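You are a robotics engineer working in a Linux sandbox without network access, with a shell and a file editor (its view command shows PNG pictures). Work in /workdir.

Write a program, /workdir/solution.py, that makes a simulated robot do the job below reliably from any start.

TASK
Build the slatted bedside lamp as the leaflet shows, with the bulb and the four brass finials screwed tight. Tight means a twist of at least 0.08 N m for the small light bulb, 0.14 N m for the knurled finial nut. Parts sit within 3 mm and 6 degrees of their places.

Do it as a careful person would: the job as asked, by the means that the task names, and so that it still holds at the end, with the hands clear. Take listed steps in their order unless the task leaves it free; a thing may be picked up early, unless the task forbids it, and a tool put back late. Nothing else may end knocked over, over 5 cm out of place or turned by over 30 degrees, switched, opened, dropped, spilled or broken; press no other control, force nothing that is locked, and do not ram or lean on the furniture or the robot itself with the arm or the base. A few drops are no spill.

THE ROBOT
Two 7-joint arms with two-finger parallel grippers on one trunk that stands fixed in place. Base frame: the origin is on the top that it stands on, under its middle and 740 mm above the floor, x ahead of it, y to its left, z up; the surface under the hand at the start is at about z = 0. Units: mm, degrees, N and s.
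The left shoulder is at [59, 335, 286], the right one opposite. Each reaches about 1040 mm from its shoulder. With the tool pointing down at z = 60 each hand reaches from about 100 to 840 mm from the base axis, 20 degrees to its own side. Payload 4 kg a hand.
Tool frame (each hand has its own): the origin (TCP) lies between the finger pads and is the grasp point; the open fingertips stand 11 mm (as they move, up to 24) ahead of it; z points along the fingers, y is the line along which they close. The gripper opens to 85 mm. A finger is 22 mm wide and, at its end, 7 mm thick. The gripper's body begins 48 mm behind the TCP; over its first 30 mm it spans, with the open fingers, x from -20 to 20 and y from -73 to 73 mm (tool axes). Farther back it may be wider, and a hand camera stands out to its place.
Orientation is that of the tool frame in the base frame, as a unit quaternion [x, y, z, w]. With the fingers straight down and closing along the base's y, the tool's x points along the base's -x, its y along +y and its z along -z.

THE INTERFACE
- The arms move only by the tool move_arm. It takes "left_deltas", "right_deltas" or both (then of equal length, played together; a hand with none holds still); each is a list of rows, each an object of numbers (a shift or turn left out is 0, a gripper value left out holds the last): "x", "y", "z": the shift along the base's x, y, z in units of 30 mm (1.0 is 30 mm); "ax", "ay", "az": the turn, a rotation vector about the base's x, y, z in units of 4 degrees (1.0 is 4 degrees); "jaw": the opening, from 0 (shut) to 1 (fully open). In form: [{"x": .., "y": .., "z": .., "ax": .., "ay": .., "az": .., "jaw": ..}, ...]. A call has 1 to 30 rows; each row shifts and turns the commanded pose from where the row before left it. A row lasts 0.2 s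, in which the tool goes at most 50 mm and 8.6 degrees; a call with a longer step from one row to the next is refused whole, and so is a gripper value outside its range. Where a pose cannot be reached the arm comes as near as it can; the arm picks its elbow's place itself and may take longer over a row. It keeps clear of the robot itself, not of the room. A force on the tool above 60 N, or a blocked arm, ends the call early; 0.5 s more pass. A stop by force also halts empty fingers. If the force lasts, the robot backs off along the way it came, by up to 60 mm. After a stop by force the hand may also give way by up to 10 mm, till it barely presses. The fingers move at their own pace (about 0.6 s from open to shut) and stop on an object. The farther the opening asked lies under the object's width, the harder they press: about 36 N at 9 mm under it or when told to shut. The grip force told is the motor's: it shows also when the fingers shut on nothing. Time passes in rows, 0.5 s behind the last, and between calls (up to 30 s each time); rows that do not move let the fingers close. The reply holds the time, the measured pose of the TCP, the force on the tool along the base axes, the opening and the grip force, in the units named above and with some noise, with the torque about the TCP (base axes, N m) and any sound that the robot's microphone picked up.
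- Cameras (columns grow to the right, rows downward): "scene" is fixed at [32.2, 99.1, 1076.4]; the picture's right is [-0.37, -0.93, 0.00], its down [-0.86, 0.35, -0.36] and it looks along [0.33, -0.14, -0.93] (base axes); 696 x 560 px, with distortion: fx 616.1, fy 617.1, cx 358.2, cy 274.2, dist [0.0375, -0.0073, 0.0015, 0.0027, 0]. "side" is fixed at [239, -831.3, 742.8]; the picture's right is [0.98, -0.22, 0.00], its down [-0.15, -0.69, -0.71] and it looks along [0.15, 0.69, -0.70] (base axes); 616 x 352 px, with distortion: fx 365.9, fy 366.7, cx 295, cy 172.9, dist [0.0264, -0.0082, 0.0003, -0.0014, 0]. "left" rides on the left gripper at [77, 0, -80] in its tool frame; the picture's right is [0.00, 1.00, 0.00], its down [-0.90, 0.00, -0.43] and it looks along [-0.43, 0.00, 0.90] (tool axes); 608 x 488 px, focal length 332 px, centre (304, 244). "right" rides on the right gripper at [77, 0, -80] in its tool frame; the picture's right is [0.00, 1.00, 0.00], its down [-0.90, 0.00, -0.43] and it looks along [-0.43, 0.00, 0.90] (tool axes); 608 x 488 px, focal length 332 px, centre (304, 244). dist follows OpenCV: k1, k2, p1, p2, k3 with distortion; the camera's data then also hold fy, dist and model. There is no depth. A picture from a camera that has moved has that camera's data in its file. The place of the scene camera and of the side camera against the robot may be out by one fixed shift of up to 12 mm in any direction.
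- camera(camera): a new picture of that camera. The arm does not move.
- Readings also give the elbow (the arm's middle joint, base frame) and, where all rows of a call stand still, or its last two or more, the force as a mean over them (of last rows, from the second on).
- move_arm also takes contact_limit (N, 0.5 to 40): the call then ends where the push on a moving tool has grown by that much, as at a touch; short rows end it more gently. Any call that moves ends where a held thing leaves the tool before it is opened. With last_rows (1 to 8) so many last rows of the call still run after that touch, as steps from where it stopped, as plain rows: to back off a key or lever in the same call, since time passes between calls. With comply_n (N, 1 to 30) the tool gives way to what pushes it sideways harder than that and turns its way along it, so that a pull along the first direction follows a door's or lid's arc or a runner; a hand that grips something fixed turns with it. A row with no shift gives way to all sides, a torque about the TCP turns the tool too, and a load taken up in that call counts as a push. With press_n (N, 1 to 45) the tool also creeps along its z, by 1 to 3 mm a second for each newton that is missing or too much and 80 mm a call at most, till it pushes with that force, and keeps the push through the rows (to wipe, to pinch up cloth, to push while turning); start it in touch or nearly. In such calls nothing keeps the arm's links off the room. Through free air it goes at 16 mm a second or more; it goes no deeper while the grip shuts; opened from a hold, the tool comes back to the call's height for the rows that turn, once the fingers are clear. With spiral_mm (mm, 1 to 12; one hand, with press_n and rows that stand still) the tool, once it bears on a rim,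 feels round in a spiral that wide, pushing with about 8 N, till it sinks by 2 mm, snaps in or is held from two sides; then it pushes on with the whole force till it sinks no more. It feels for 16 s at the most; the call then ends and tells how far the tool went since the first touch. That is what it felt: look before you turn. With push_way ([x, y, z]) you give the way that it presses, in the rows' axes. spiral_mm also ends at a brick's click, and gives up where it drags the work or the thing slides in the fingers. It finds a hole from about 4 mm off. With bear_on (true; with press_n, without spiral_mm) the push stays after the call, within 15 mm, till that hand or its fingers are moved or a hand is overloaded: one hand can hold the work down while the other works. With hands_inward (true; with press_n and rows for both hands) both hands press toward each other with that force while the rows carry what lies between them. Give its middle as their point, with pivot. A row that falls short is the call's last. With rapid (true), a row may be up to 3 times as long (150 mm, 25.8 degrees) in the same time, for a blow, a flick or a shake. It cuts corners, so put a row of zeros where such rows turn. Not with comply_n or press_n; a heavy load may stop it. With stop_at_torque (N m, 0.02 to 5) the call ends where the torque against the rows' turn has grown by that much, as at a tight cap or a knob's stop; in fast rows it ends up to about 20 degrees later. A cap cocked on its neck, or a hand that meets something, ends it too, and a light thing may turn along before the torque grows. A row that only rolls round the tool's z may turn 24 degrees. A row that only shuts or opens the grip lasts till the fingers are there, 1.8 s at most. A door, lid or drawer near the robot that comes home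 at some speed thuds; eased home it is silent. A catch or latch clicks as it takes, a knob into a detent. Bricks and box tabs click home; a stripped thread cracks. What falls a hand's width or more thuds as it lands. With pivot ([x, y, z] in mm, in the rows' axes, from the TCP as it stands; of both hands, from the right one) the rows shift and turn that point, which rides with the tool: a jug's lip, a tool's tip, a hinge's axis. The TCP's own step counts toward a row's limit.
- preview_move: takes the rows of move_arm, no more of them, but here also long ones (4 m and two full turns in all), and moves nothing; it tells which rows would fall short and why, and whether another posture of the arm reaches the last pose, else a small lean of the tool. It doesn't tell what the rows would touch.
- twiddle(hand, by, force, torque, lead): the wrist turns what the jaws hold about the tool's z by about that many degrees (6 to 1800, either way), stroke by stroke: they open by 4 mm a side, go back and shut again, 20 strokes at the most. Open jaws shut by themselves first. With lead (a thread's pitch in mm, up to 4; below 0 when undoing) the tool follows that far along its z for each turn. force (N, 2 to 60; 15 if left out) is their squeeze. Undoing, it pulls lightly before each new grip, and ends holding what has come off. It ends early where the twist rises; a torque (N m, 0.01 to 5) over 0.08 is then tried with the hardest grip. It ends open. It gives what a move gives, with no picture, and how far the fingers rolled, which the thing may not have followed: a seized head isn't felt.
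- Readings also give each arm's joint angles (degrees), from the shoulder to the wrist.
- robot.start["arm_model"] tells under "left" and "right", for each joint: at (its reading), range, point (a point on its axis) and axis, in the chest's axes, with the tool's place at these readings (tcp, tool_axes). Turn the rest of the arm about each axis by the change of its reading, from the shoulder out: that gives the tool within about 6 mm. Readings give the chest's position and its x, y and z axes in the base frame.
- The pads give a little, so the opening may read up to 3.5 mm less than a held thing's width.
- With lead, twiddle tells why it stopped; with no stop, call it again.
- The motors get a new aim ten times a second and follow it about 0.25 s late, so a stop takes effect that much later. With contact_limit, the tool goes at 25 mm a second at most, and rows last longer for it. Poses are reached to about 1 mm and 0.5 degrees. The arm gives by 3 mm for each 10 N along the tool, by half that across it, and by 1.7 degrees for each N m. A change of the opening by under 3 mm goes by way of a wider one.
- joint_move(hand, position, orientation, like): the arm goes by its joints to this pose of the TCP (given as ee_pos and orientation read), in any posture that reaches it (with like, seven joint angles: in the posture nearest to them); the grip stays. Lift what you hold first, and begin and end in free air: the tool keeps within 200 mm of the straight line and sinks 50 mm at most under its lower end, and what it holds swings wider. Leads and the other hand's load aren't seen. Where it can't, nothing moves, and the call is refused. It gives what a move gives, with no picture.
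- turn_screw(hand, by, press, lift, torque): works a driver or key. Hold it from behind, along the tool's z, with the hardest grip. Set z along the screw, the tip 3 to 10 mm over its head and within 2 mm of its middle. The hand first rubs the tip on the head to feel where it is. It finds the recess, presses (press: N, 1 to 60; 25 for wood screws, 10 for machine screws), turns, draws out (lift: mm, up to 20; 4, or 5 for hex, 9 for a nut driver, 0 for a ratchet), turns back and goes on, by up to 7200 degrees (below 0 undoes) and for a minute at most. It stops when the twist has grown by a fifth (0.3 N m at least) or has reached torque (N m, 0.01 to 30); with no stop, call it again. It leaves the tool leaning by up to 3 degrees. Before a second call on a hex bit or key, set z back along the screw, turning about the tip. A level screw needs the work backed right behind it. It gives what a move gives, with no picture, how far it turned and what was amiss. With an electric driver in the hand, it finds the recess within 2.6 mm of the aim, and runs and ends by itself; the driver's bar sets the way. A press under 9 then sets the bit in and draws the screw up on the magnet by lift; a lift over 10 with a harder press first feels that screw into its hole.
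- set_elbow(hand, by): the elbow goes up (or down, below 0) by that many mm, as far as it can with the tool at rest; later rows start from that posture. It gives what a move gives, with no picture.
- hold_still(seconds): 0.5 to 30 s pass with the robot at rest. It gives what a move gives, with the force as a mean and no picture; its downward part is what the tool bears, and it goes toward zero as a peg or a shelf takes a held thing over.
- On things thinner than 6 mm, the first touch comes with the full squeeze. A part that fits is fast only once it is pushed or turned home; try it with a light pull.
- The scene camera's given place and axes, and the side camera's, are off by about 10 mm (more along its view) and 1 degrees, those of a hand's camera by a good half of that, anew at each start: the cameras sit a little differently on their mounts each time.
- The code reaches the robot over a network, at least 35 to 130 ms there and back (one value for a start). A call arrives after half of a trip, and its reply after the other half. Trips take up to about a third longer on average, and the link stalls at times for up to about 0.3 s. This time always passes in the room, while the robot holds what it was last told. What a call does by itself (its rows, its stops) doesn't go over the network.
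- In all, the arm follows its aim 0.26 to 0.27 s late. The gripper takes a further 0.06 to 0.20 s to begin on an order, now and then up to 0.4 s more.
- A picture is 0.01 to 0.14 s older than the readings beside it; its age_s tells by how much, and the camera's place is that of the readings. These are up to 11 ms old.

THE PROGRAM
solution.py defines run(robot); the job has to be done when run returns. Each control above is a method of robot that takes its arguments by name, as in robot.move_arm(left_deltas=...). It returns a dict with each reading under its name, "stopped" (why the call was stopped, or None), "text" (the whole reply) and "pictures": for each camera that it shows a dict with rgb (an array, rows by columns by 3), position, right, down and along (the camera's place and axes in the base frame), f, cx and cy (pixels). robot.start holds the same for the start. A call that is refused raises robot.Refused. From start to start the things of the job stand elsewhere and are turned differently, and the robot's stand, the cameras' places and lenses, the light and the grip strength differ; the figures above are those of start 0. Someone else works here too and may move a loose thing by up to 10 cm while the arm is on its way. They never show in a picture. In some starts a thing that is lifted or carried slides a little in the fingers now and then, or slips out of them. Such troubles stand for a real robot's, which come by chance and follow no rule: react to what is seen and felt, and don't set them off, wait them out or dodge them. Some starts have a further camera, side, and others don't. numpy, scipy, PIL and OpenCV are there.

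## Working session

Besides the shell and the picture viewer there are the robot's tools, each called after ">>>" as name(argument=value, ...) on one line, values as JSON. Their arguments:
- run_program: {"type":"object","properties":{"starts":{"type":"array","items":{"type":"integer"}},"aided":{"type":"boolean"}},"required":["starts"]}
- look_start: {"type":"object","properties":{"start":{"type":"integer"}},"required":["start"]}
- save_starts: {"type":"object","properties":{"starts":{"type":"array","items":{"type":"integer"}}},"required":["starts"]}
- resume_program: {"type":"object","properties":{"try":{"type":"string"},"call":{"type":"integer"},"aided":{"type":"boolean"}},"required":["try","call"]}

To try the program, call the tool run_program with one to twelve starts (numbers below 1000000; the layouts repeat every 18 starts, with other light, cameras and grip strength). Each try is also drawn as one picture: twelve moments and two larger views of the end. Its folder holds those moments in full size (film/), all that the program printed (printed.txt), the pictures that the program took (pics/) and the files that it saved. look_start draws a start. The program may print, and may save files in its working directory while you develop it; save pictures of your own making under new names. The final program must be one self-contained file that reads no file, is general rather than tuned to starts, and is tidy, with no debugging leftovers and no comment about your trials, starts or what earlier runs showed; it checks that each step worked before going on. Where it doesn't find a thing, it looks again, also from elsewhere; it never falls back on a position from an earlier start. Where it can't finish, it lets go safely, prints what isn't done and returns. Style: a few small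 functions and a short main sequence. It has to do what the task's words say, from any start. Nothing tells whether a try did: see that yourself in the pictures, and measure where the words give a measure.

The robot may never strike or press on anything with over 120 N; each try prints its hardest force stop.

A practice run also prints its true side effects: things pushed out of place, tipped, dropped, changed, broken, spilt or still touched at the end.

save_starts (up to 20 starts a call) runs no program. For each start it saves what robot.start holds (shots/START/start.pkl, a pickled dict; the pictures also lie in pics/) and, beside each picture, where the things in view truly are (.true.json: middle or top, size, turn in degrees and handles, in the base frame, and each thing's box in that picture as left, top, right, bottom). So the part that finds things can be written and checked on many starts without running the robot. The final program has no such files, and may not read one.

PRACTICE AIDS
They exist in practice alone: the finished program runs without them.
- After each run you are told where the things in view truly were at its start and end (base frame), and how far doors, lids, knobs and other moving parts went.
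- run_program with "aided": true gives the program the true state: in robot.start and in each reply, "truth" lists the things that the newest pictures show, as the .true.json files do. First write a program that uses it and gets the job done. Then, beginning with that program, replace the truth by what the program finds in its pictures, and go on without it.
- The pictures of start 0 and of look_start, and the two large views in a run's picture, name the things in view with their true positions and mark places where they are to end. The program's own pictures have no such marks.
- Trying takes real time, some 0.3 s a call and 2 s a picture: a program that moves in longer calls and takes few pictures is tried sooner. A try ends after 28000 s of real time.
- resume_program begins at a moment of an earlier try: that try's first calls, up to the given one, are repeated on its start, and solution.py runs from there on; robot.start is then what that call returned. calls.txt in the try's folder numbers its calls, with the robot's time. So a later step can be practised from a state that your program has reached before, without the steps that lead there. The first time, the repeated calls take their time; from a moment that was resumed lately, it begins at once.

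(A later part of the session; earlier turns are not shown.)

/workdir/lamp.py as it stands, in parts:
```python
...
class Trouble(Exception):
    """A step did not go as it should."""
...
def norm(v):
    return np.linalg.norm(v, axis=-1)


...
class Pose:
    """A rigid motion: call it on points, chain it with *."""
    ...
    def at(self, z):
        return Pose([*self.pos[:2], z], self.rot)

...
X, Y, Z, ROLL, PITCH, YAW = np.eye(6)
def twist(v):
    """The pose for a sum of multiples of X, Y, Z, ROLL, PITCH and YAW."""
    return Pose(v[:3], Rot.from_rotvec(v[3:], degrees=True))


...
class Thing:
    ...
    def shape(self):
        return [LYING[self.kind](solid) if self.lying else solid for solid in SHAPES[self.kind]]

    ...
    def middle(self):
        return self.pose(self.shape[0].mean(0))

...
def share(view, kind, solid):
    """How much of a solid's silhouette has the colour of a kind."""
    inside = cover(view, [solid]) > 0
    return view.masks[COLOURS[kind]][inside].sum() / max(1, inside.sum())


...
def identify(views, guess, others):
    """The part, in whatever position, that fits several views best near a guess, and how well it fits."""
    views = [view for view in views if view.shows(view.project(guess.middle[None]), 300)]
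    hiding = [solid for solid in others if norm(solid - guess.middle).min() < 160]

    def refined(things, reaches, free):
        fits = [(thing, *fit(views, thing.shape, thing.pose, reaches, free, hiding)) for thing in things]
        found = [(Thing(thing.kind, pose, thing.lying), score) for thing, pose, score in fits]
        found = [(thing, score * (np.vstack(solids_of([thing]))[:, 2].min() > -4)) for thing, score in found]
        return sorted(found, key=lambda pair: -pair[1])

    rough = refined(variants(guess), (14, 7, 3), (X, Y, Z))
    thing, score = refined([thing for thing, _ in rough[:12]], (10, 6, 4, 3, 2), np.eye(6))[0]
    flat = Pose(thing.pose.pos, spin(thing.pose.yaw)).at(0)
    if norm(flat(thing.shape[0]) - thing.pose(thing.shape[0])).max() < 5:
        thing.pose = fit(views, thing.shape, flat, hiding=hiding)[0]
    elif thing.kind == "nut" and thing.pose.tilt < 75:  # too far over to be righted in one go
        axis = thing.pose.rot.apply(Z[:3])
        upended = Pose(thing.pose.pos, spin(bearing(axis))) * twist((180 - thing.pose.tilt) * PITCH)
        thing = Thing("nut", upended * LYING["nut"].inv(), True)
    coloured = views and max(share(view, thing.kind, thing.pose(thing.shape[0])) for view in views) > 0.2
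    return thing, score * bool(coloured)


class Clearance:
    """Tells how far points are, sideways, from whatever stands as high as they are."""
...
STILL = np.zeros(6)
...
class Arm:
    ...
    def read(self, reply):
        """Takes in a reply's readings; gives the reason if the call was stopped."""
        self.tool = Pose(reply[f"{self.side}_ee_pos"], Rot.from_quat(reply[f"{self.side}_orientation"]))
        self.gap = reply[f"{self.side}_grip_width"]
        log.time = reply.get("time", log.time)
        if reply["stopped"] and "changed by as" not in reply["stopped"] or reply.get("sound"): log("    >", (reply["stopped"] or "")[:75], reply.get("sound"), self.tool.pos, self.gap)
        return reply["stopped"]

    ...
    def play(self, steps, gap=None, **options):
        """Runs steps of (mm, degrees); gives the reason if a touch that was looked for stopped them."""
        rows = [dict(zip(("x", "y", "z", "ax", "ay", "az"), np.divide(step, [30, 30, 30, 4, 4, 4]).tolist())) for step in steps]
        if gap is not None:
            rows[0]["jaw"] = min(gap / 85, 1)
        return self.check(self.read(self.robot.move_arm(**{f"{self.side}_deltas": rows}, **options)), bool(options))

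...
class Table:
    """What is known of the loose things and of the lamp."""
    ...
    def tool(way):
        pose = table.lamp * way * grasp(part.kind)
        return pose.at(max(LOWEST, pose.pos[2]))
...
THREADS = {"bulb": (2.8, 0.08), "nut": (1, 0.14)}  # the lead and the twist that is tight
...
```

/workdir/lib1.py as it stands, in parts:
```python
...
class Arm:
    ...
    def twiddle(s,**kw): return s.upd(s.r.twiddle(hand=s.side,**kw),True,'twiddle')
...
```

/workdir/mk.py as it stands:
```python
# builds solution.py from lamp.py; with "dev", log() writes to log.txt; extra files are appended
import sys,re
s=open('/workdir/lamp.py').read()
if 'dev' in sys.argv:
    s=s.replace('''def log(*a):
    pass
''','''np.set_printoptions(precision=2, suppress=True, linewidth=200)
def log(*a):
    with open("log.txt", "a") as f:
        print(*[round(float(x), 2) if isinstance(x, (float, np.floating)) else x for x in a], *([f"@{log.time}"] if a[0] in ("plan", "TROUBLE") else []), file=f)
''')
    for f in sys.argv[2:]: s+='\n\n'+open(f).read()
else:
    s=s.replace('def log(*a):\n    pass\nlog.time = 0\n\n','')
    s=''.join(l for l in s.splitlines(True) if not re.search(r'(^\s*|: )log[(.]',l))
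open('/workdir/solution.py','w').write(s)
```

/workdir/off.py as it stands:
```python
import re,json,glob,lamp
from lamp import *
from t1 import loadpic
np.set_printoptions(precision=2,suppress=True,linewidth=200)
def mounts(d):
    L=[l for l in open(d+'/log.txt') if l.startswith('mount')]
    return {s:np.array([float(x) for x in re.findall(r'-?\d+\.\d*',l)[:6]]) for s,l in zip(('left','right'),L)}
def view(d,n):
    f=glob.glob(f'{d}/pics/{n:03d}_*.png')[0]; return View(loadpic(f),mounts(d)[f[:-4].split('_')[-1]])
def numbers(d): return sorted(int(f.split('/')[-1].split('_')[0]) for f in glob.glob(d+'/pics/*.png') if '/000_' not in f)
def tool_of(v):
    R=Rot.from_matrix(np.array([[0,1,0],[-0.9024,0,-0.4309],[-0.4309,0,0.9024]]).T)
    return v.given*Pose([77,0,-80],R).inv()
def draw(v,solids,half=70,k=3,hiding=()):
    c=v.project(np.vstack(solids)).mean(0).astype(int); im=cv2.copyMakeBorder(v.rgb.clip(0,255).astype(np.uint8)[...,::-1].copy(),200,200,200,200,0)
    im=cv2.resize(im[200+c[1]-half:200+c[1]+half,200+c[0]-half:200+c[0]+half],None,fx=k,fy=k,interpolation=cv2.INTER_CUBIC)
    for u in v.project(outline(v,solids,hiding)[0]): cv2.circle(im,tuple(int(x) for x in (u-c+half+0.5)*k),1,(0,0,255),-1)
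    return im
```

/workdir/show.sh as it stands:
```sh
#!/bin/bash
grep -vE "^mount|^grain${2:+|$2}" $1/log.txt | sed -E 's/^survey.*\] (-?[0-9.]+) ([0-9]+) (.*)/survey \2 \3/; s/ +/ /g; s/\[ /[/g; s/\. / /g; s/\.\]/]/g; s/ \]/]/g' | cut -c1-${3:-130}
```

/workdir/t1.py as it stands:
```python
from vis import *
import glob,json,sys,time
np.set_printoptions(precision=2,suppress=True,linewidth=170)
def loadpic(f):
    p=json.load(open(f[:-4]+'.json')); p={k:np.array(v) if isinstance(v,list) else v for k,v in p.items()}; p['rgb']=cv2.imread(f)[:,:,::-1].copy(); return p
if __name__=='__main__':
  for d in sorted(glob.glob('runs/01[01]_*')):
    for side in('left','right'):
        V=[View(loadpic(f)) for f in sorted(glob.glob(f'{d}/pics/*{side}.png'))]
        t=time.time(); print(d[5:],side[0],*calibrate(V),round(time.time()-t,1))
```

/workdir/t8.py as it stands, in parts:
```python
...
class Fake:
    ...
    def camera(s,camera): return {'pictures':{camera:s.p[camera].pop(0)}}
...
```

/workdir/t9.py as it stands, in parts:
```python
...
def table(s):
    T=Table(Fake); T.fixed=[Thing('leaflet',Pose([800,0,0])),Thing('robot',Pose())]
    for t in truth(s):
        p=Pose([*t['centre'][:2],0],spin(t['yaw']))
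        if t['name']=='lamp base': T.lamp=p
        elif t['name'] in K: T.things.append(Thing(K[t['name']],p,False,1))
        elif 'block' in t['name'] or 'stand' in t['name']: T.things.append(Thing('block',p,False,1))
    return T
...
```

```bash
cd /workdir && python - <<'E'
s=open('lamp.py').read()
a='''    coloured = views and max(share(view, thing.kind, thing.pose(thing.shape[0])) for view in views) > 0.2
    return thing, score * bool(coloured)
'''
b='''    coloured = any(share(view, thing.kind, thing.pose(thing.shape[0])) > 0.2 for view in views)
    return thing, score * (coloured and Clearance(others)(thing.middle[None]) > 4)
'''
assert a in s; open('lamp.py','w').write(s.replace(a,b))
E
cat nutdata.py t14.py drop2.py | cut -c1-220
```

```text
from off import *
def data():
    out=[]
    for d in sorted(glob.glob('runs/027_*')):
        V=[view(d,n) for n in numbers(d)]; i=0; tools=[tool_of(v) for v in V]
        for l in open(d+'/log.txt'):
            if not l.startswith('SHOT'): continue
            t,_,q,T=json.loads(l[5:])
            if not T: continue
            if t=='side': i=next(j for j in range(14,len(V)) if abs(tools[j].tilt-40)<2 and tools[j].pos[2]<60)
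            else:
                _,p,z=map(int,t.split()); i=next(j for j in range(i+1,len(V)) if abs(tools[j].tilt-abs(p))<2 and norm(tools[j]([0,0,z-11])-[*q[:2],11])<9)
            c,yaw,tilt=min(T,key=lambda x:norm(np.array(x[0][:2])-q[:2]))
            out.append((d[-3:]+t,V[i],np.array(c),yaw,tilt))
    return out
if __name__=='__main__':
    D=data(); import pickle; pickle.dump(D,open('v/nuts.pkl','wb'))
    ims=[]
    for t,v,c,yaw,tilt in D:
        u=v.project(c[None])[0].astype(int); h=int(17*v.f/norm(v.camera.pos-c))
        im=cv2.resize(v.rgb.clip(0,255).astype(np.uint8)[u[1]-h:u[1]+h,u[0]-h:u[0]+h,::-1],(160,160),interpolation=cv2.INTER_CUBIC)
        cv2.putText(im,f'{t[3:]} t{tilt}',(2,12),0,0.45,(0,0,255),1); ims.append(im)
    while len(ims)%8: ims.append(ims[0]*0)
    cv2.imwrite('v/a.png',np.vstack([np.hstack(ims[i:i+8]) for i in range(0,len(ims),8)]))
from off import *
import pickle,time,itertools,collections
D=[x for x in pickle.load(open('v/nuts.pkl','rb')) if not x[0].startswith('1062 0') and x[0]!='106side']
def shape(r1,z2,R,z3,a,b): return [lathe((r1,0),(R,z2),(R,z3),(R-a,z3+(22-z3)*0.55),(b,21.3),(1,22))]
def rest(S,tilt):
    p=twist(tilt*PITCH)*twist(-11*Z); return twist(-p(S[0])[:,2].min()*Z)*p
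G=collections.defaultdict(list)
for x in D: G[x[0][:4]].append(x)
def score(S,g,tilt,yaw):
    s=[rest(S,tilt)(S[0])]
    return np.mean([fit(v,s,Pose([*c[:2],0],spin(yaw)),(4,2),(X,Y))[1] for _,v,c,_,_ in g])
P=np.array([7.3,4.2,10.9,14.5,2,4.5])
yaws={k:max(range(0,360,10),key=lambda y:score(shape(*P),g,g[0][4],y)) if 0<g[0][4]<180 else 0 for k,g in G.items()}
print(yaws,{k:g[0][3:] for k,g in G.items()})
tot=lambda P:np.mean([score(shape(*P),g,g[0][4],yaws[k]) for k,g in G.items()])
b=tot(P); print(b)
for st in (1,0.5,0.25):
    for i in range(6):
        for sg in (1,-1):
            while True:
                Q=P.copy(); Q[i]+=sg*st*(0.3 if i==2 else 1); t=tot(Q)
                if t>b+0.001: P,b=Q,t
                else: break
    print(P,b,flush=True)
S=shape(*P)
for k,g in G.items():
    H=[(score(S,g,t,y),t,y) for t in (0,48,90,138,172) for y in (range(0,360,30) if 0<t<170 else [0])]
    print(k,len(g),g[0][4],yaws[k],[(round(float(s),2),t,y) for s,t,y in sorted(H)[::-1][:4]],'up',round(H[0][0],2))
import json
def shot(robot,arm,tag,near):
    arm.play([STILL]); r=robot.camera(camera=arm.side)
    T=[(t['centre'],t['yaw'],t['tilt']) for t in r.get('truth',[]) if 'finial' in t['name'] and norm(np.array(t['centre'][:2])-near[:2])<60]
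    log("SHOT",json.dumps([tag,str(r.get('taken')),list(map(float,near)),T]))
    return View(r['pictures'][arm.side],arm.mount)
def run(robot):
    table=Table(robot); table.survey(0); rng=np.random.default_rng(int(abs(table.lamp.yaw)*100))
    for k,thing in enumerate([t for t in table.things if t.kind=='nut']):
        try:
            if k==0:
                room=table.clearance(thing)
                o=[(margin(room,thing,thing.pose*h),i,a,h) for i,(h,_,p) in enumerate(holds(thing)) if p==40 for a in table.arms if a.reaches(thing.pose*h)]
                m,_,arm,h=max(o,key=lambda x:x[:2])
                if m>8:
                    table.other(arm).park(); arm.grip(70); arm.travel(hover(thing.pose*h)); arm.move(thing.pose*h*twist(-12*Z),5,contact_limit=5); shot(robot,arm,'side',thing.pose.pos)
                    arm.move(hover(arm.tool))
            _,arm,hold,direct=best_grasp(table,[thing],table.arms)
            if not pick(table,arm,thing,hold): continue
            room=table.clearance()
            P=[p for p in itertools.product(range(300,520,20),range(-300,301,20),[0]) if 380<norm((p-arm.shoulder)[:2])<560 and norm(p-table.lamp.pos)>200]
            p=np.array(max(P,key=lambda p:room(np.array([p]))))
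            arm.travel(Pose(p+[0,0,[260,60,120,35][k]],spin(180+rng.uniform(-40,40)))*twist(rng.uniform(30,55)*PITCH)*arm.held.inv())
            arm.release(); arm.move(arm.tool.at(CRUISE)); arm.travel(Pose(p+[0,0,CRUISE],down(180)))
            robot.hold_still(seconds=3)
            old=list(table.things); v=arm.look()
            found=[g.pose for g in guesses(v,colours(v)['brass'],'nut',False) if table.is_loose(v,g) and all(norm(g.pose.pos-t.pose.pos)>20 for t in old)]
            if not found: log("lost"); continue
            q=min(found,key=lambda g:norm(g.pos-p)).pos; table.things.append(Thing('block',Pose(q)))
            if norm(q-table.lamp.pos)<170: log("near lamp"); continue
            for yaw,pitch,z in ((0,0,128),(0,0,58),(110,-25,110),(-100,20,110),(40,-40,110)):
                g=Pose(q+[0,0,11],down(180+yaw,pitch))*twist(-(z-11)*Z)
                if arm.reaches(g) and table.clearance(table.things[-1])(g(hand_points(36)))>8:
                    arm.travel(g); shot(robot,arm,f'{k} {pitch} {z}',q)
        except Trouble as t: log("TROUBLE drop",t); free_hands(table)
    for arm in table.arms: arm.park()
```

```bash
cd /workdir && cat > slip.py <<'E'
# practice harness: lets go of carried parts at random, skips the screwing
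CHANCE = {"walnut": 0.3, "maple": 0.3, "nut": 0.5, "bulb": 0.4, "sleeve": 0.4}
_pick, _move, _swing, _inspect, _build = pick, Arm.move, Arm.swing, Table.inspect, build
rng = None
def pick(table, arm, thing, hold):
    global rng
    rng = rng or np.random.default_rng(int(abs(table.lamp.yaw) * 1000))
    arm.budget = None
    done = _pick(table, arm, thing, hold)
    arm.drops = getattr(arm, "drops", 0)
    if done and thing.level and not thing.lying and rng.random() < CHANCE[thing.kind] and table.attempt < 2:
        arm.budget = rng.uniform(0, 520)
    return done
def maybe_drop(arm, goal):
    if not arm.part or getattr(arm, "budget", None) is None: return
    way = goal.pos - arm.tool.pos
    if norm(way) < arm.budget:
        arm.budget -= norm(way); return
    at, arm.budget, kind = Pose(arm.tool.pos + way * arm.budget / norm(way), arm.tool.rot), None, arm.part.kind
    _move(arm, at * twist(rng.uniform(-14, 14) * ROLL + rng.uniform(-20, 20) * PITCH))
    arm.part = arm.held = None
    arm.play([np.r_[way / norm(way) * [25, 25, 0], 0, 0, 0]] * 2, arm.gap + 12)
    log("DROP", kind, at.pos.round())
    raise Trouble("dropped")
def move(arm, goal, step=45, **options):
    maybe_drop(arm, goal); return _move(arm, goal, step, **options)
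def swing(arm, pose):
    maybe_drop(arm, pose); return _swing(arm, pose)
def inspect(table, guess):
    _inspect(table, guess)
    arm = min(table.arms, key=lambda a: a.tool.pos[2])
    name = {"nut": "finial"}.get(guess.kind, guess.kind)
    log("  TRUTH", [(t['centre'], t.get('tilt')) for t in arm.robot.camera(camera=arm.side).get('truth', []) if name in t['name'] and norm(np.array(t['centre']) - guess.middle) < 50])
def build(table, part, attempt):
    table.attempt = attempt
    return _build(table, part, attempt)
def screw(arm, part):
    arm.robot.twiddle(hand=arm.side, by=300, force=15, lead=THREADS[part.kind][0], torque=0.13); arm.part = None; arm.play([STILL])
Arm.move, Arm.swing, Table.inspect = move, swing, inspect
E
python mk.py dev slip.py && python -c "import solution"
```

```text
(no output)
```

>>> run_program(starts=[110,111,113,114], aided=true)

```text
start 110: the program ran to its end; ended at 5594 s after 3182 calls; force stops 0; side effects: none; picture: runs/029_start110/film.png
truly, at the start (base frame, mm): lamp base middle [330.0, -100.0, 75.0], turned -90.0 degrees; frosted sleeve middle [144.0, -214.0, 52.0], turned 109.0 degrees; walnut slat middle [220.0, 368.0, 11.0], turned -122.0 degrees; walnut slat middle [184.0, 173.0, 11.0], turned -171.0 degrees; maple slat middle [408.0, -451.0, 11.0], turned 89.0 degrees; maple slat middle [187.0, -368.0, 11.0], turned 75.0 degrees; walnut slat middle [355.0, 349.0, 11.0], turned -26.0 degrees; walnut slat middle [234.0, 243.0, 11.0], turned -173.0 degrees; maple slat middle [177.0, -40.0, 11.0], turned 69.0 degrees; maple slat middle [531.0, -192.0, 11.0], turned -104.0 degrees; walnut slat middle [431.0, 106.0, 11.0], turned 0.0 degrees; walnut slat middle [467.0, -138.0, 11.0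], turned 87.0 degrees; small light bulb middle [289.0, -413.0, 39.0], turned 157.0 degrees; knurled finial nut middle [317.0, -226.0, 11.0], turned 102.0 degrees; knurled finial nut middle [357.0, -304.0, 11.0], turned -12.0 degrees; knurled finial nut middle [459.0, -3.0, 11.0], turned 43.0 degrees
truly, at the end (base frame, mm): lamp base middle [377.0, -266.0, 94.0], turned -60.0 degrees; frosted sleeve middle [377.0, -265.0, 106.0], turned 136.0 degrees; walnut slat middle [220.0, 368.0, 11.0], turned -122.0 degrees; walnut slat middle [419.0, 92.0, 8.0], turned 0.0 degrees; maple slat middle [405.0, -314.0, 126.0], turned -150.0 degrees; maple slat middle [406.0, -315.0, 82.0], turned 30.0 degrees; walnut slat middle [426.0, -238.0, 104.0], turned -60.0 degrees; walnut slat middle [329.0, -294.0, 103.0], turned -60.0 degrees; maple slat middle [350.0, -217.0, 82.0], turned -150.0 degrees; maple slat middle [426.0, -270.0, 60.0], turned -60.0 degrees; walnut slat middle [330.0, -294.0, 59.0], turned -60.0 degrees; walnut slat middle [427.0, -238.0, 60.0], turned 120.0 degrees; small light bulb middle [377.0, -266.0, 103.0], turned -74.0 degrees; knurled finial nut middle [334.0, -252.0, 11.0], turned 106.0 degrees; knurled finial nut middle [344.0, -303.0, 11.0], turned -32.0 degrees; knurled finial nut middle [459.0, -3.0, 11.0], turned 43.0 degrees
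Not mounted: maple
Not mounted: walnut
Not mounted: walnut
Not mounted: nut
Not mounted: nut
Not mounted: nut
Not mounted: nut

start 111: the program ran to its end; ended at 1511 s after 794 calls; force stops 0; side effects: lamp sleeve on the floor; picture: runs/029_start111/film.png
truly, at the start (base frame, mm): lamp base middle [280.0, -148.0, 75.0], turned 10.0 degrees; frosted sleeve middle [398.0, -575.0, 52.0], turned 173.0 degrees; walnut slat middle [538.0, -47.0, 11.0], turned 98.0 degrees; walnut slat middle [231.0, 310.0, 11.0], turned 108.0 degrees; maple slat middle [606.0, -446.0, 11.0], turned 9.0 degrees; maple slat middle [188.0, -464.0, 11.0], turned -8.0 degrees; walnut slat middle [322.0, 249.0, 11.0], turned 110.0 degrees; walnut slat middle [207.0, 109.0, 11.0], turned -165.0 degrees; maple slat middle [292.0, -327.0, 11.0], turned -178.0 degrees; maple slat middle [243.0, -270.0, 11.0], turned 2.0 degrees; walnut slat middle [268.0, 37.0, 11.0], turned 12.0 degrees; walnut slat middle [309.0, -20.0, 11.0], turned 2.0 degrees; small light bulb middle [531.0, -195.0, 39.0], turned -2.0 degrees; knurled finial nut middle [524.0, 259.0, 11.0], turned -102.0 degrees; knurled finial nut middle [443.0, -108.0, 11.0], turned -127.0 degrees; knurled finial nut middle [376.0, 54.0, 11.0], turned -75.0 degrees
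truly, at the end (base frame, mm): lamp base middle [280.0, -147.0, 75.0], turned 10.0 degrees; frosted sleeve middle [792.0, -383.0, -711.0], turned -130.0 degrees; walnut slat middle [538.0, -47.0, 11.0], turned 98.0 degrees; walnut slat middle [231.0, 310.0, 11.0], turned 108.0 degrees; maple slat middle [606.0, -446.0, 11.0], turned 9.0 degrees; maple slat middle [187.0, -463.0, 11.0], turned -7.0 degrees; walnut slat middle [322.0, 249.0, 11.0], turned 110.0 degrees; walnut slat middle [207.0, 109.0, 11.0], turned -165.0 degrees; maple slat middle [292.0, -327.0, 11.0], turned -178.0 degrees; maple slat middle [508.0, -181.0, 11.0], turned 0.0 degrees; walnut slat middle [268.0, 37.0, 11.0], turned 12.0 degrees; walnut slat middle [309.0, -20.0, 11.0], turned 2.0 degrees; small light bulb middle [280.0, -147.0, 84.0], turned 47.0 degrees; knurled finial nut middle [524.0, 259.0, 11.0], turned -102.0 degrees; knurled finial nut middle [443.0, -108.0, 11.0], turned -127.0 degrees; knurled finial nut middle [376.0, 54.0, 11.0], turned -75.0 degrees
Not mounted: sleeve
Not mounted: walnut
Not mounted: walnut
Not mounted: maple
Not mounted: maple
Not mounted: walnut
Not mounted: walnut
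Not mounted: maple
Not mounted: maple
Not mounted: walnut
Not mounted: walnut
Not mounted: nut
Not mounted: nut
Not mounted: nut
Not mounted: nut

start 113: the program ran to its end; ended at 1316 s after 713 calls; force stops 0; side effects: none; picture: runs/029_start113/film.png
truly, at the start (base frame, mm): lamp base middle [366.0, -18.0, 75.0], turned -82.0 degrees; frosted sleeve middle [237.0, -179.0, 52.0], turned 40.0 degrees; walnut slat middle [381.0, 401.0, 11.0], turned -99.0 degrees; walnut slat middle [261.0, 309.0, 11.0], turned -4.0 degrees; maple slat middle [368.0, -486.0, 11.0], turned -116.0 degrees; maple slat middle [477.0, -315.0, 11.0], turned -15.0 degrees; walnut slat middle [295.0, 236.0, 11.0], turned -21.0 degrees; walnut slat middle [423.0, 144.0, 11.0], turned 174.0 degrees; maple slat middle [515.0, -8.0, 11.0], turned -98.0 degrees; maple slat middle [567.0, -179.0, 11.0], turned -29.0 degrees; walnut slat middle [143.0, 27.0, 11.0], turned -171.0 degrees; walnut slat middle [490.0, 370.0, 11.0], turned -147.0 degrees; small light bulb middle [339.0, -337.0, 39.0], turned -96.0 degrees; knurled finial nut middle [455.0, 190.0, 11.0], turned 100.0 degrees; knurled finial nut middle [538.0, 125.0, 11.0], turned 83.0 degrees; knurled finial nut middle [191.0, -56.0, 11.0], turned 30.0 degrees
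truly, at the end (base frame, mm): lamp base middle [366.0, -18.0, 75.0], turned -82.0 degrees; frosted sleeve middle [201.0, -21.0, 29.0], turned 80.0 degrees; walnut slat middle [381.0, 401.0, 11.0], turned -99.0 degrees; walnut slat middle [261.0, 309.0, 11.0], turned -4.0 degrees; maple slat middle [368.0, -486.0, 11.0], turned -116.0 degrees; maple slat middle [477.0, -315.0, 11.0], turned -15.0 degrees; walnut slat middle [295.0, 236.0, 11.0], turned -21.0 degrees; walnut slat middle [423.0, 144.0, 11.0], turned 174.0 degrees; maple slat middle [515.0, -8.0, 11.0], turned -98.0 degrees; maple slat middle [567.0, -179.0, 11.0], turned -29.0 degrees; walnut slat middle [143.0, 27.0, 11.0], turned -171.0 degrees; walnut slat middle [490.0, 370.0, 11.0], turned -147.0 degrees; small light bulb middle [366.0, -18.0, 84.0], turned -27.0 degrees; knurled finial nut middle [455.0, 190.0, 11.0], turned 100.0 degrees; knurled finial nut middle [538.0, 125.0, 11.0], turned 83.0 degrees; knurled finial nut middle [191.0, -57.0, 11.0], turned 31.0 degrees
Not mounted: sleeve
Not mounted: walnut
Not mounted: walnut
Not mounted: maple
Not mounted: maple
Not mounted: walnut
Not mounted: walnut
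Not mounted: maple
Not mounted: maple
Not mounted: walnut
Not mounted: walnut
Not mounted: nut
Not mounted: nut
Not mounted: nut
Not mounted: nut

start 114: the program ran to its end; ended at 2952 s after 1713 calls; force stops 0; side effects: none; picture: runs/029_start114/film.png
truly, at the start (base frame, mm): lamp base middle [368.0, -228.0, 75.0], turned -179.0 degrees; frosted sleeve middle [375.0, -637.0, 52.0], turned -154.0 degrees; walnut slat middle [214.0, 218.0, 11.0], turned -142.0 degrees; walnut slat middle [428.0, 155.0, 11.0], turned -137.0 degrees; maple slat middle [519.0, -592.0, 11.0], turned -75.0 degrees; maple slat middle [556.0, -355.0, 11.0], turned -157.0 degrees; walnut slat middle [399.0, 44.0, 11.0], turned 178.0 degrees; walnut slat middle [269.0, -14.0, 11.0], turned 2.0 degrees; maple slat middle [294.0, -470.0, 11.0], turned -172.0 degrees; maple slat middle [168.0, -601.0, 11.0], turned -155.0 degrees; walnut slat middle [229.0, -67.0, 11.0], turned 8.0 degrees; walnut slat middle [187.0, -250.0, 11.0], turned 46.0 degrees; small light bulb middle [548.0, -452.0, 39.0], turned -47.0 degrees; knurled finial nut middle [494.0, -114.0, 11.0], turned -10.0 degrees; knurled finial nut middle [540.0, -258.0, 11.0], turned -161.0 degrees; knurled finial nut middle [531.0, 99.0, 11.0], turned -46.0 degrees
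truly, at the end (base frame, mm): lamp base middle [367.0, -229.0, 75.0], turned -179.0 degrees; frosted sleeve middle [367.0, -228.0, 82.0], turned -103.0 degrees; walnut slat middle [214.0, 218.0, 11.0], turned -142.0 degrees; walnut slat middle [428.0, 155.0, 11.0], turned -137.0 degrees; maple slat middle [312.0, -230.0, 63.0], turned 91.0 degrees; maple slat middle [389.0, -262.0, 60.0], turned -121.0 degrees; walnut slat middle [368.0, -284.0, 93.0], turned 1.0 degrees; walnut slat middle [366.0, -172.0, 89.0], turned 1.0 degrees; maple slat middle [424.0, -227.0, 72.0], turned -89.0 degrees; maple slat middle [311.0, -229.0, 110.0], turned 91.0 degrees; walnut slat middle [366.0, -172.0, 41.0], turned 1.0 degrees; walnut slat middle [368.0, -285.0, 41.0], turned 1.0 degrees; small light bulb middle [367.0, -229.0, 84.0], turned 37.0 degrees; knurled finial nut middle [494.0, -114.0, 11.0], turned -10.0 degrees; knurled finial nut middle [540.0, -258.0, 11.0], turned -161.0 degrees; knurled finial nut middle [531.0, 99.0, 11.0], turned -46.0 degrees
Not mounted: maple
Not mounted: walnut
Not mounted: walnut
Not mounted: nut
Not mounted: nut
Not mounted: nut
Not mounted: nut
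```

```bash
cd /workdir; for s in 110 114; do echo == $s; ./show.sh runs/029_start$s "twiddle|twist at|seen| at |lamp|lined|lower|held|slide|aside| in |pressed|spiral|sank" 150 | grep -v "^ check 1 " | awk '/^plan/{p=$0; if ($2 ~ /L$/ || $0 ~ /False/ ) print; next} {print}' | sed 's/TROUBLE dropped.*//; /^$/d' | cut -c1-150 | head -${N:-48}; done
```

```text
== 110
survey 17 []
plan bulb [289 -413] right -194 False 82 [0 1 53] 15 78.43 @76.8
survey 17 []
 inspect bulb [336 -387 61] 5 False [330 -373 24] 73 0.68
 TRUTH [([339.0, -392.0, 17.0], 74)]
plan bulb [356 -426] right -58 False 108 [-18 2 59] 36 22.16 @222.0
 inspect bulb [481 -390 61] 5 False [475 -390 61] 0 0.78
 TRUTH [([475.0, -390.0, 39.0], 0)]
DROP bulb [465 -373 280]
survey 17 []
 inspect bulb [457 -369 61] 5 False [457 -369 61] 0 0.78
 TRUTH [([457.0, -368.0, 39.0], 0)]
plan sleeve [145 -214] left -268 False 85 [3 1 100] 15 22.16 @522.9
plan sleeve [181 -211] left -270 False 70 [0 0 100] 0 33.62 @573.7
 inspect sleeve [177 -208 52] 3 False [177 -209 52] 0 1.0
 TRUTH [([177.0, -208.0, 52.0], 0)]
DROP maple [329 -43 201]
survey 12 ['maple']
 inspect walnut [184 180 11] 3 False [183 179 11] 0 0.95
 TRUTH [([183.0, 180.0, 11.0], 0)]
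 check 6 [-0.03 0.1 32.31] 0.11
 search maple [335 178 8]0.70 [410 85 2]0.00 [392 40 138]0.16 [375 299 100]0.24 [403 52 23]0.07 [398 268 22]0.11 [382 98 17]0.10
 inspect maple [335 178 8] 6 True [335 178 8] 0 0.89
 TRUTH [([334.0, 178.0, 8.0], 90)]
plan mapleL [335 178] left -171 True 8 [0 0 30] 0 25.78 @1084.5
 taken 16.1 [0.99 -0.4 -0.08]
 inspect maple [390 60 11] 6 False [392 60 11] 0 0.87
 TRUTH [([390.0, 60.0, 11.0], 180)]
DROP maple [390 -134 280]
survey 11 ['maple']
 check 6 [0.12 1.19 32.56] 0.1
 search maple [364 -156 49]0.97 [377 30 14]0.07 [393 35 127]0.14 [372 318 16]0.00 [360 29 17]0.00 [363 -156 49]0.97
 inspect maple [364 -156 49] 6 True [363 -156 48] 48 0.9
 TRUTH [([363.0, -155.0, 49.0], 45)]
plan maple [187 -368] left 75 False 92 [-4 0 30] 15 15.57 @1504.4
DROP maple [207 -303 280]
survey 11 ['maple']
 inspect maple [193 -301 11] 2 False [193 -302 11] 0 0.98
 TRUTH [([193.0, -301.0, 11.0], 0)]
 check 6 [-0.32 0.2 34.29] 0.12
 search maple [363 -156 49]0.88 [401 47 14]0.08 [349 279 34]0.16 [399 48 34]0.09 [364 -156 49]0.89
 inspect maple [364 -156 49] 6 True [363 -156 49] 47 0.9
 TRUTH [([363.0, -155.0, 49.0], 45)]
DROP walnut [182 180 190]
survey 8 ['walnut', 'maple']
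 check 6 [-0.12 -0.64 21.05] 0.17
 search walnut [336 -94 41]0.00 [238 265 8]0.88 [262 -103 25]0.00 [203 258 70]0.34 [418 -282 74]0.00 [401 -98 21]0.00 [233 158 144]0.31 [260 -104 30]0
 inspect walnut [238 265 8] 3 True [238 265 8] 0 0.98
== 114
survey 16 ['maple']
 search maple [518 -594 15]0.80 [455 176 87]0.22 [461 -76 24]0.14 [443 173 14]0.00
 inspect maple [518 -594 15] 6 False [519 -593 11] 0 0.94
 TRUTH [([519.0, -592.0, 11.0], 0)]
DROP bulb [548 -452 205]
survey 17 []
 inspect bulb [546 -451 61] 5 False [546 -451 61] 0 0.77
 TRUTH [([546.0, -450.0, 39.0], 0)]
 inspect maple [519 -593 11] 6 False [519 -593 11] 0 0.91
 TRUTH [([519.0, -592.0, 11.0], 0)]
plan walnut [187 -251] left -134 False 72 [0 0 30] 0 34.86 @494.1
plan walnut [179 59] right -135 False 69 [0 0 30] 0 41.35 @540.1
 inspect walnut [181 61 11] 3 False [180 61 11] 0 0.89
 TRUTH [([180.0, 61.0, 11.0], 0)]
DROP maple [418 -280 280]
survey 12 ['maple']
 check 6 [0.66 0.82 -1.84] 0.11
 search maple [393 -263 59]0.96 [428 -94 6]0.00
 inspect maple [393 -263 59] 6 False [393 -263 60] 16 0.93
 TRUTH [([393.0, -262.0, 60.0], 16)]
DROP maple [517 -595 198]
survey 10 ['maple']
 check 6 [1.15 0.7 -0.54] 0.1
 search maple [377 -286 78]0.27 [531 -611 33]0.81 [437 -542 92]0.37 [428 -94 14]0.00
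 inspect maple [531 -611 33] 6 False [513 -599 11] 0 0.94
 TRUTH [([512.0, -599.0, 11.0], 0)]
 inspect maple [437 -542 92] 6 True [436 -540 93] 89 0.0
 TRUTH []
DROP maple [505 -586 279]
survey 11 ['maple']
 inspect maple [497 -554 11] 6 False [496 -553 11] 0 0.92
 TRUTH [([496.0, -553.0, 11.0], 0)]
 check 6 [1.02 -0.62 -2.51] 0.13
 search maple [364 -301 99]0.30 [419 -62 19]0.06 [414 -71 31]0.00 [464 121 0]0.00
 inspect maple [364 -301 99] 5 True [375 -284 74] 57 0.25
 TRUTH []
DROP walnut [399 41 143]
survey 8 ['walnut', 'maple']
 check 5 [1.23 0.13 3.58] 0.18
 search walnut [334 -237 84]0.40 [399 40 8]0.91 [315 -255 21]0.00 [414 -238 81]0.00 [362 -158 33]0.00 [403 -298 73]0.25 [334 -283 76]0.29 [472 -433 12
 inspect walnut [399 40 8] 6 True [399 40 8] 0 0.93
 TRUTH [([398.0, 40.0, 8.0], 90)]
 search maple [371 -293 81]0.23
plan walnutL [399 40] left -184 True 9 [0 0 30] 0 29.51 @1897.3
 taken 15.9 [-0.19 -0.19 -0.4]
 inspect walnut [451 1 11] 6 False [450 1 11] 0 0.97
 TRUTH [([449.0, 1.0, 11.0], 0)]
survey 7 ['maple']
```

```bash
cd /workdir && ./show.sh runs/029_start110 "seen|lamp" 170 | sed -n 2,10p; echo ...; ./show.sh runs/029_start110 "seen|lamp|TRUTH|search| at |lined|held|check|inspect|lower" 120 | grep -n "mapleL\|stopped\|TROUBLE [^d]" | cut -c1-125 | sed -n 1,16p; for s in 111 113; do echo == $s; ./show.sh runs/029_start$s "twiddle|twist at|seen| at |lamp|lined|lower|held|slide|pressed|spiral|sank|check" 130 | head -19; done
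```

```text
plan bulb [289 -413] right -194 False 82 [0 1 53] 15 78.43 @76.8
TROUBLE no suitable part is in sight and in reach @106.0
survey 17 []
 inspect bulb [336 -387 61] 5 False [330 -373 24] 73 0.68
 TRUTH [([339.0, -392.0, 17.0], 74)]
plan bulb [356 -426] right -58 False 108 [-18 2 59] 36 22.16 @222.0
 at [-0.76 -0.88 0.13]
 aside [480 -390 0] 90.0 37.24
 slide 44.0 [0 0 3.54] [0 0 0] 0.06
...
3:TROUBLE no suitable part is in sight and in reach @106.0
33:plan mapleL [335 178] left -171 True 8 [0 0 30] 0 25.78 @1084.5
64:TROUBLE the fingers missed the walnut @2719.8
82:plan mapleL [380 -326] right -257 False 79 [-30 0 30] 0 22.92 @3573.3
85:plan mapleL [395 -390] right -180 True 8 [0 0 30] 0 42.97 @3661.2
91:TROUBLE no suitable part is in sight and in reach @3842.2
93:TROUBLE no suitable part is in sight and in reach @4084.5
95:TROUBLE no suitable part is in sight and in reach @4306.9
97:TROUBLE no suitable part is in sight and in reach @4607.6
99:TROUBLE no suitable part is in sight and in reach @4841.6
103:TROUBLE a part slipped out of the fingers @5218.0
110:TROUBLE no suitable part is in sight and in reach @5587.4
== 111
survey 17 []
plan bulb [531 -195] right -158 True 9 [0 0 52] 0 45.95 @80.8
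 in [-0.51 0.62] -170
make room
plan maple [243 -270] left -178 False 112 [50 0 30] 0 8.6 @168.6
 aside [510 -180 0] -180.0 38.11
plan sleeve [398 -575] right -215 True 8 [0 0 100] 0 316.31 @221.5
DROP sleeve [374 -504 280]
TROUBLE dropped @256.2
survey 15 ['sleeve']
 inspect maple [508 -181 11] 6 False [509 -181 11] 0 0.88
 TRUTH [([508.0, -181.0, 11.0], 0)]
 search sleeve [393 219 36]0.15 [384 215 29]0.14 [393 233 53]0.12 [394 174 27]0.14 [391 178 32]0.14 [383 207 41]0.16 [383 227 42]0
TROUBLE no suitable part is in sight and in reach @441.4
survey 15 ['sleeve']
 inspect maple [508 -181 11] 6 False [509 -181 11] 0 0.92
 TRUTH [([508.0, -181.0, 11.0], 0)]
 search sleeve [391 212 34]0.16 [434 243 35]0.13 [468 234 55]0.14 [455 15 68]0.13 [449 14 49]0.18 [426 7 47]0.12 [410 10 124]0.00
TROUBLE no suitable part is in sight and in reach @649.8
== 113
survey 17 []
plan bulb [339 -337] right -180 True 7 [0 0 52] 0 86.27 @78.7
 in [0.61 0.58] -172
plan sleeve [236 -178] right -132 True 6 [0 0 100] 0 86.27 @163.0
plan sleeve [204 -105] right -119 True 7 [0 0 100] 0 55.02 @182.2
DROP sleeve [313 -38 280]
TROUBLE dropped @208.0
survey 15 ['sleeve']
 search sleeve [201 -21 31]1.00 [391 273 35]0.16 [372 274 33]0.16 [395 284 52]0.16
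 inspect sleeve [201 -21 31] 4 False [201 -22 29] 90 0.99
 TRUTH [([201.0, -21.0, 29.0], 90)]
TROUBLE no suitable part is in sight and in reach @386.9
survey 15 ['sleeve']
 search sleeve [201 -21 30]0.99 [382 248 55]0.15 [368 280 37]0.12
 inspect sleeve [201 -21 30] 4 False [201 -22 29] 90 0.98
 TRUTH [([201.0, -21.0, 29.0], 90)]
TROUBLE no suitable part is in sight and in reach @563.0
survey 15 ['sleeve']
 search sleeve [201 -21 30]1.00 [393 270 49]0.14 [394 271 65]0.13 [387 267 39]0.14
```

```bash
cd /workdir && grep -v "^mount\|^grain" runs/029_start110/log.txt | sed -n 2,6p | cut -c1-160; grep -B12 "missed the walnut" runs/029_start110/log.txt | cut -c1-140 | grep -v "TRUTH\|search"; grep -B9 "slipped" runs/029_start110/log.txt | cut -c1-140 | grep -v "search"; sed -n 62,80p runs/029_start110/calls.txt | tr '\n' ';'; python - <<'E'
from off import *
d='runs/029_start110'
N=numbers(d)[14:17]; print(N)
cv2.imwrite('v/a.png',np.hstack([cv2.resize(view(d,n).rgb.clip(0,255).astype(np.uint8)[...,::-1].copy(),None,fx=.55,fy=.55,interpolation=cv2.INTER_AREA) for n in N]))
E
```

```text
plan bulb [ 289. -413.] right -194 False 82 [ 0.  1. 53.] 15 78.43 @76.8
  seen False [-0.25 -0.14] 0.0 0.71
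  seen False [-0.09 -3.53] 0.0 0.04
TROUBLE no suitable part is in sight and in reach @106.0
survey [329.91 -99.91   0.  ] 90.0 17 []
  inspect walnut [259. -95.  43.] 5 False [259. -90.  11.] 0 0.0
  inspect walnut [154. 242.   8.] 2 True [153. 242.   8.] 0 0.95
  inspect walnut [ 384. -164.  102.] 6 False [ 384. -165.   81.] 84 0.0
plan walnutL [153. 242.] right -231 True 15 [-10.   0.  30.] 0 36.97 @2657.3
  seen False [-0.52  0.1 ] 0.07 0.95
  seen False [0.22 0.18] 0.01 0.94
  at [-1.03  0.28  0.  ]
  held 22.2 [0.19 0.66] -0.08 0.9
TROUBLE the fingers missed the walnut @2719.8
  TRUTH []
  inspect walnut [420.  91.   8.] 6 True [420.  92.   8.] 0 0.95
  TRUTH [([419.0, 92.0, 8.0], 90)]
plan maple [ 362. -177.] right -267 False 123 [-30.   0.  30.] 42 20.06 @5182.8
  seen False [ 6.13 -0.07] 0.09 0.52
  seen False [ 1.08 -0.09] 0.22 0.47
  at [0.8  0.15 0.71]
  aside [ 510. -210.    0.] 90.0 44.7
    > stopped in row 4 (right hand): the held thing left the tool; the commanded  None [ 413.7 -216.7  275.5] 0.0
TROUBLE a part slipped out of the fingers @5218.0
62 115.4 s camera;63 117.3 s joint_move;64 118.0 s move_arm;65 118.1 s camera;66 123.4 s joint_move;67 124.1 s move_arm;68 124.2 s camera;69 126.0 s joint_move;70 126.8 s move_arm;71 126.8 s camera;72 128.6 s joint_move;73 129.3 s move_arm;74 129.4 s camera;75 135.3 s joint_move;76 136.1 s move_arm;77 136.1 s camera;78 142.4 s joint_move;79 143.2 s move_arm;80 143.2 s camera;[64, 68, 71]
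```

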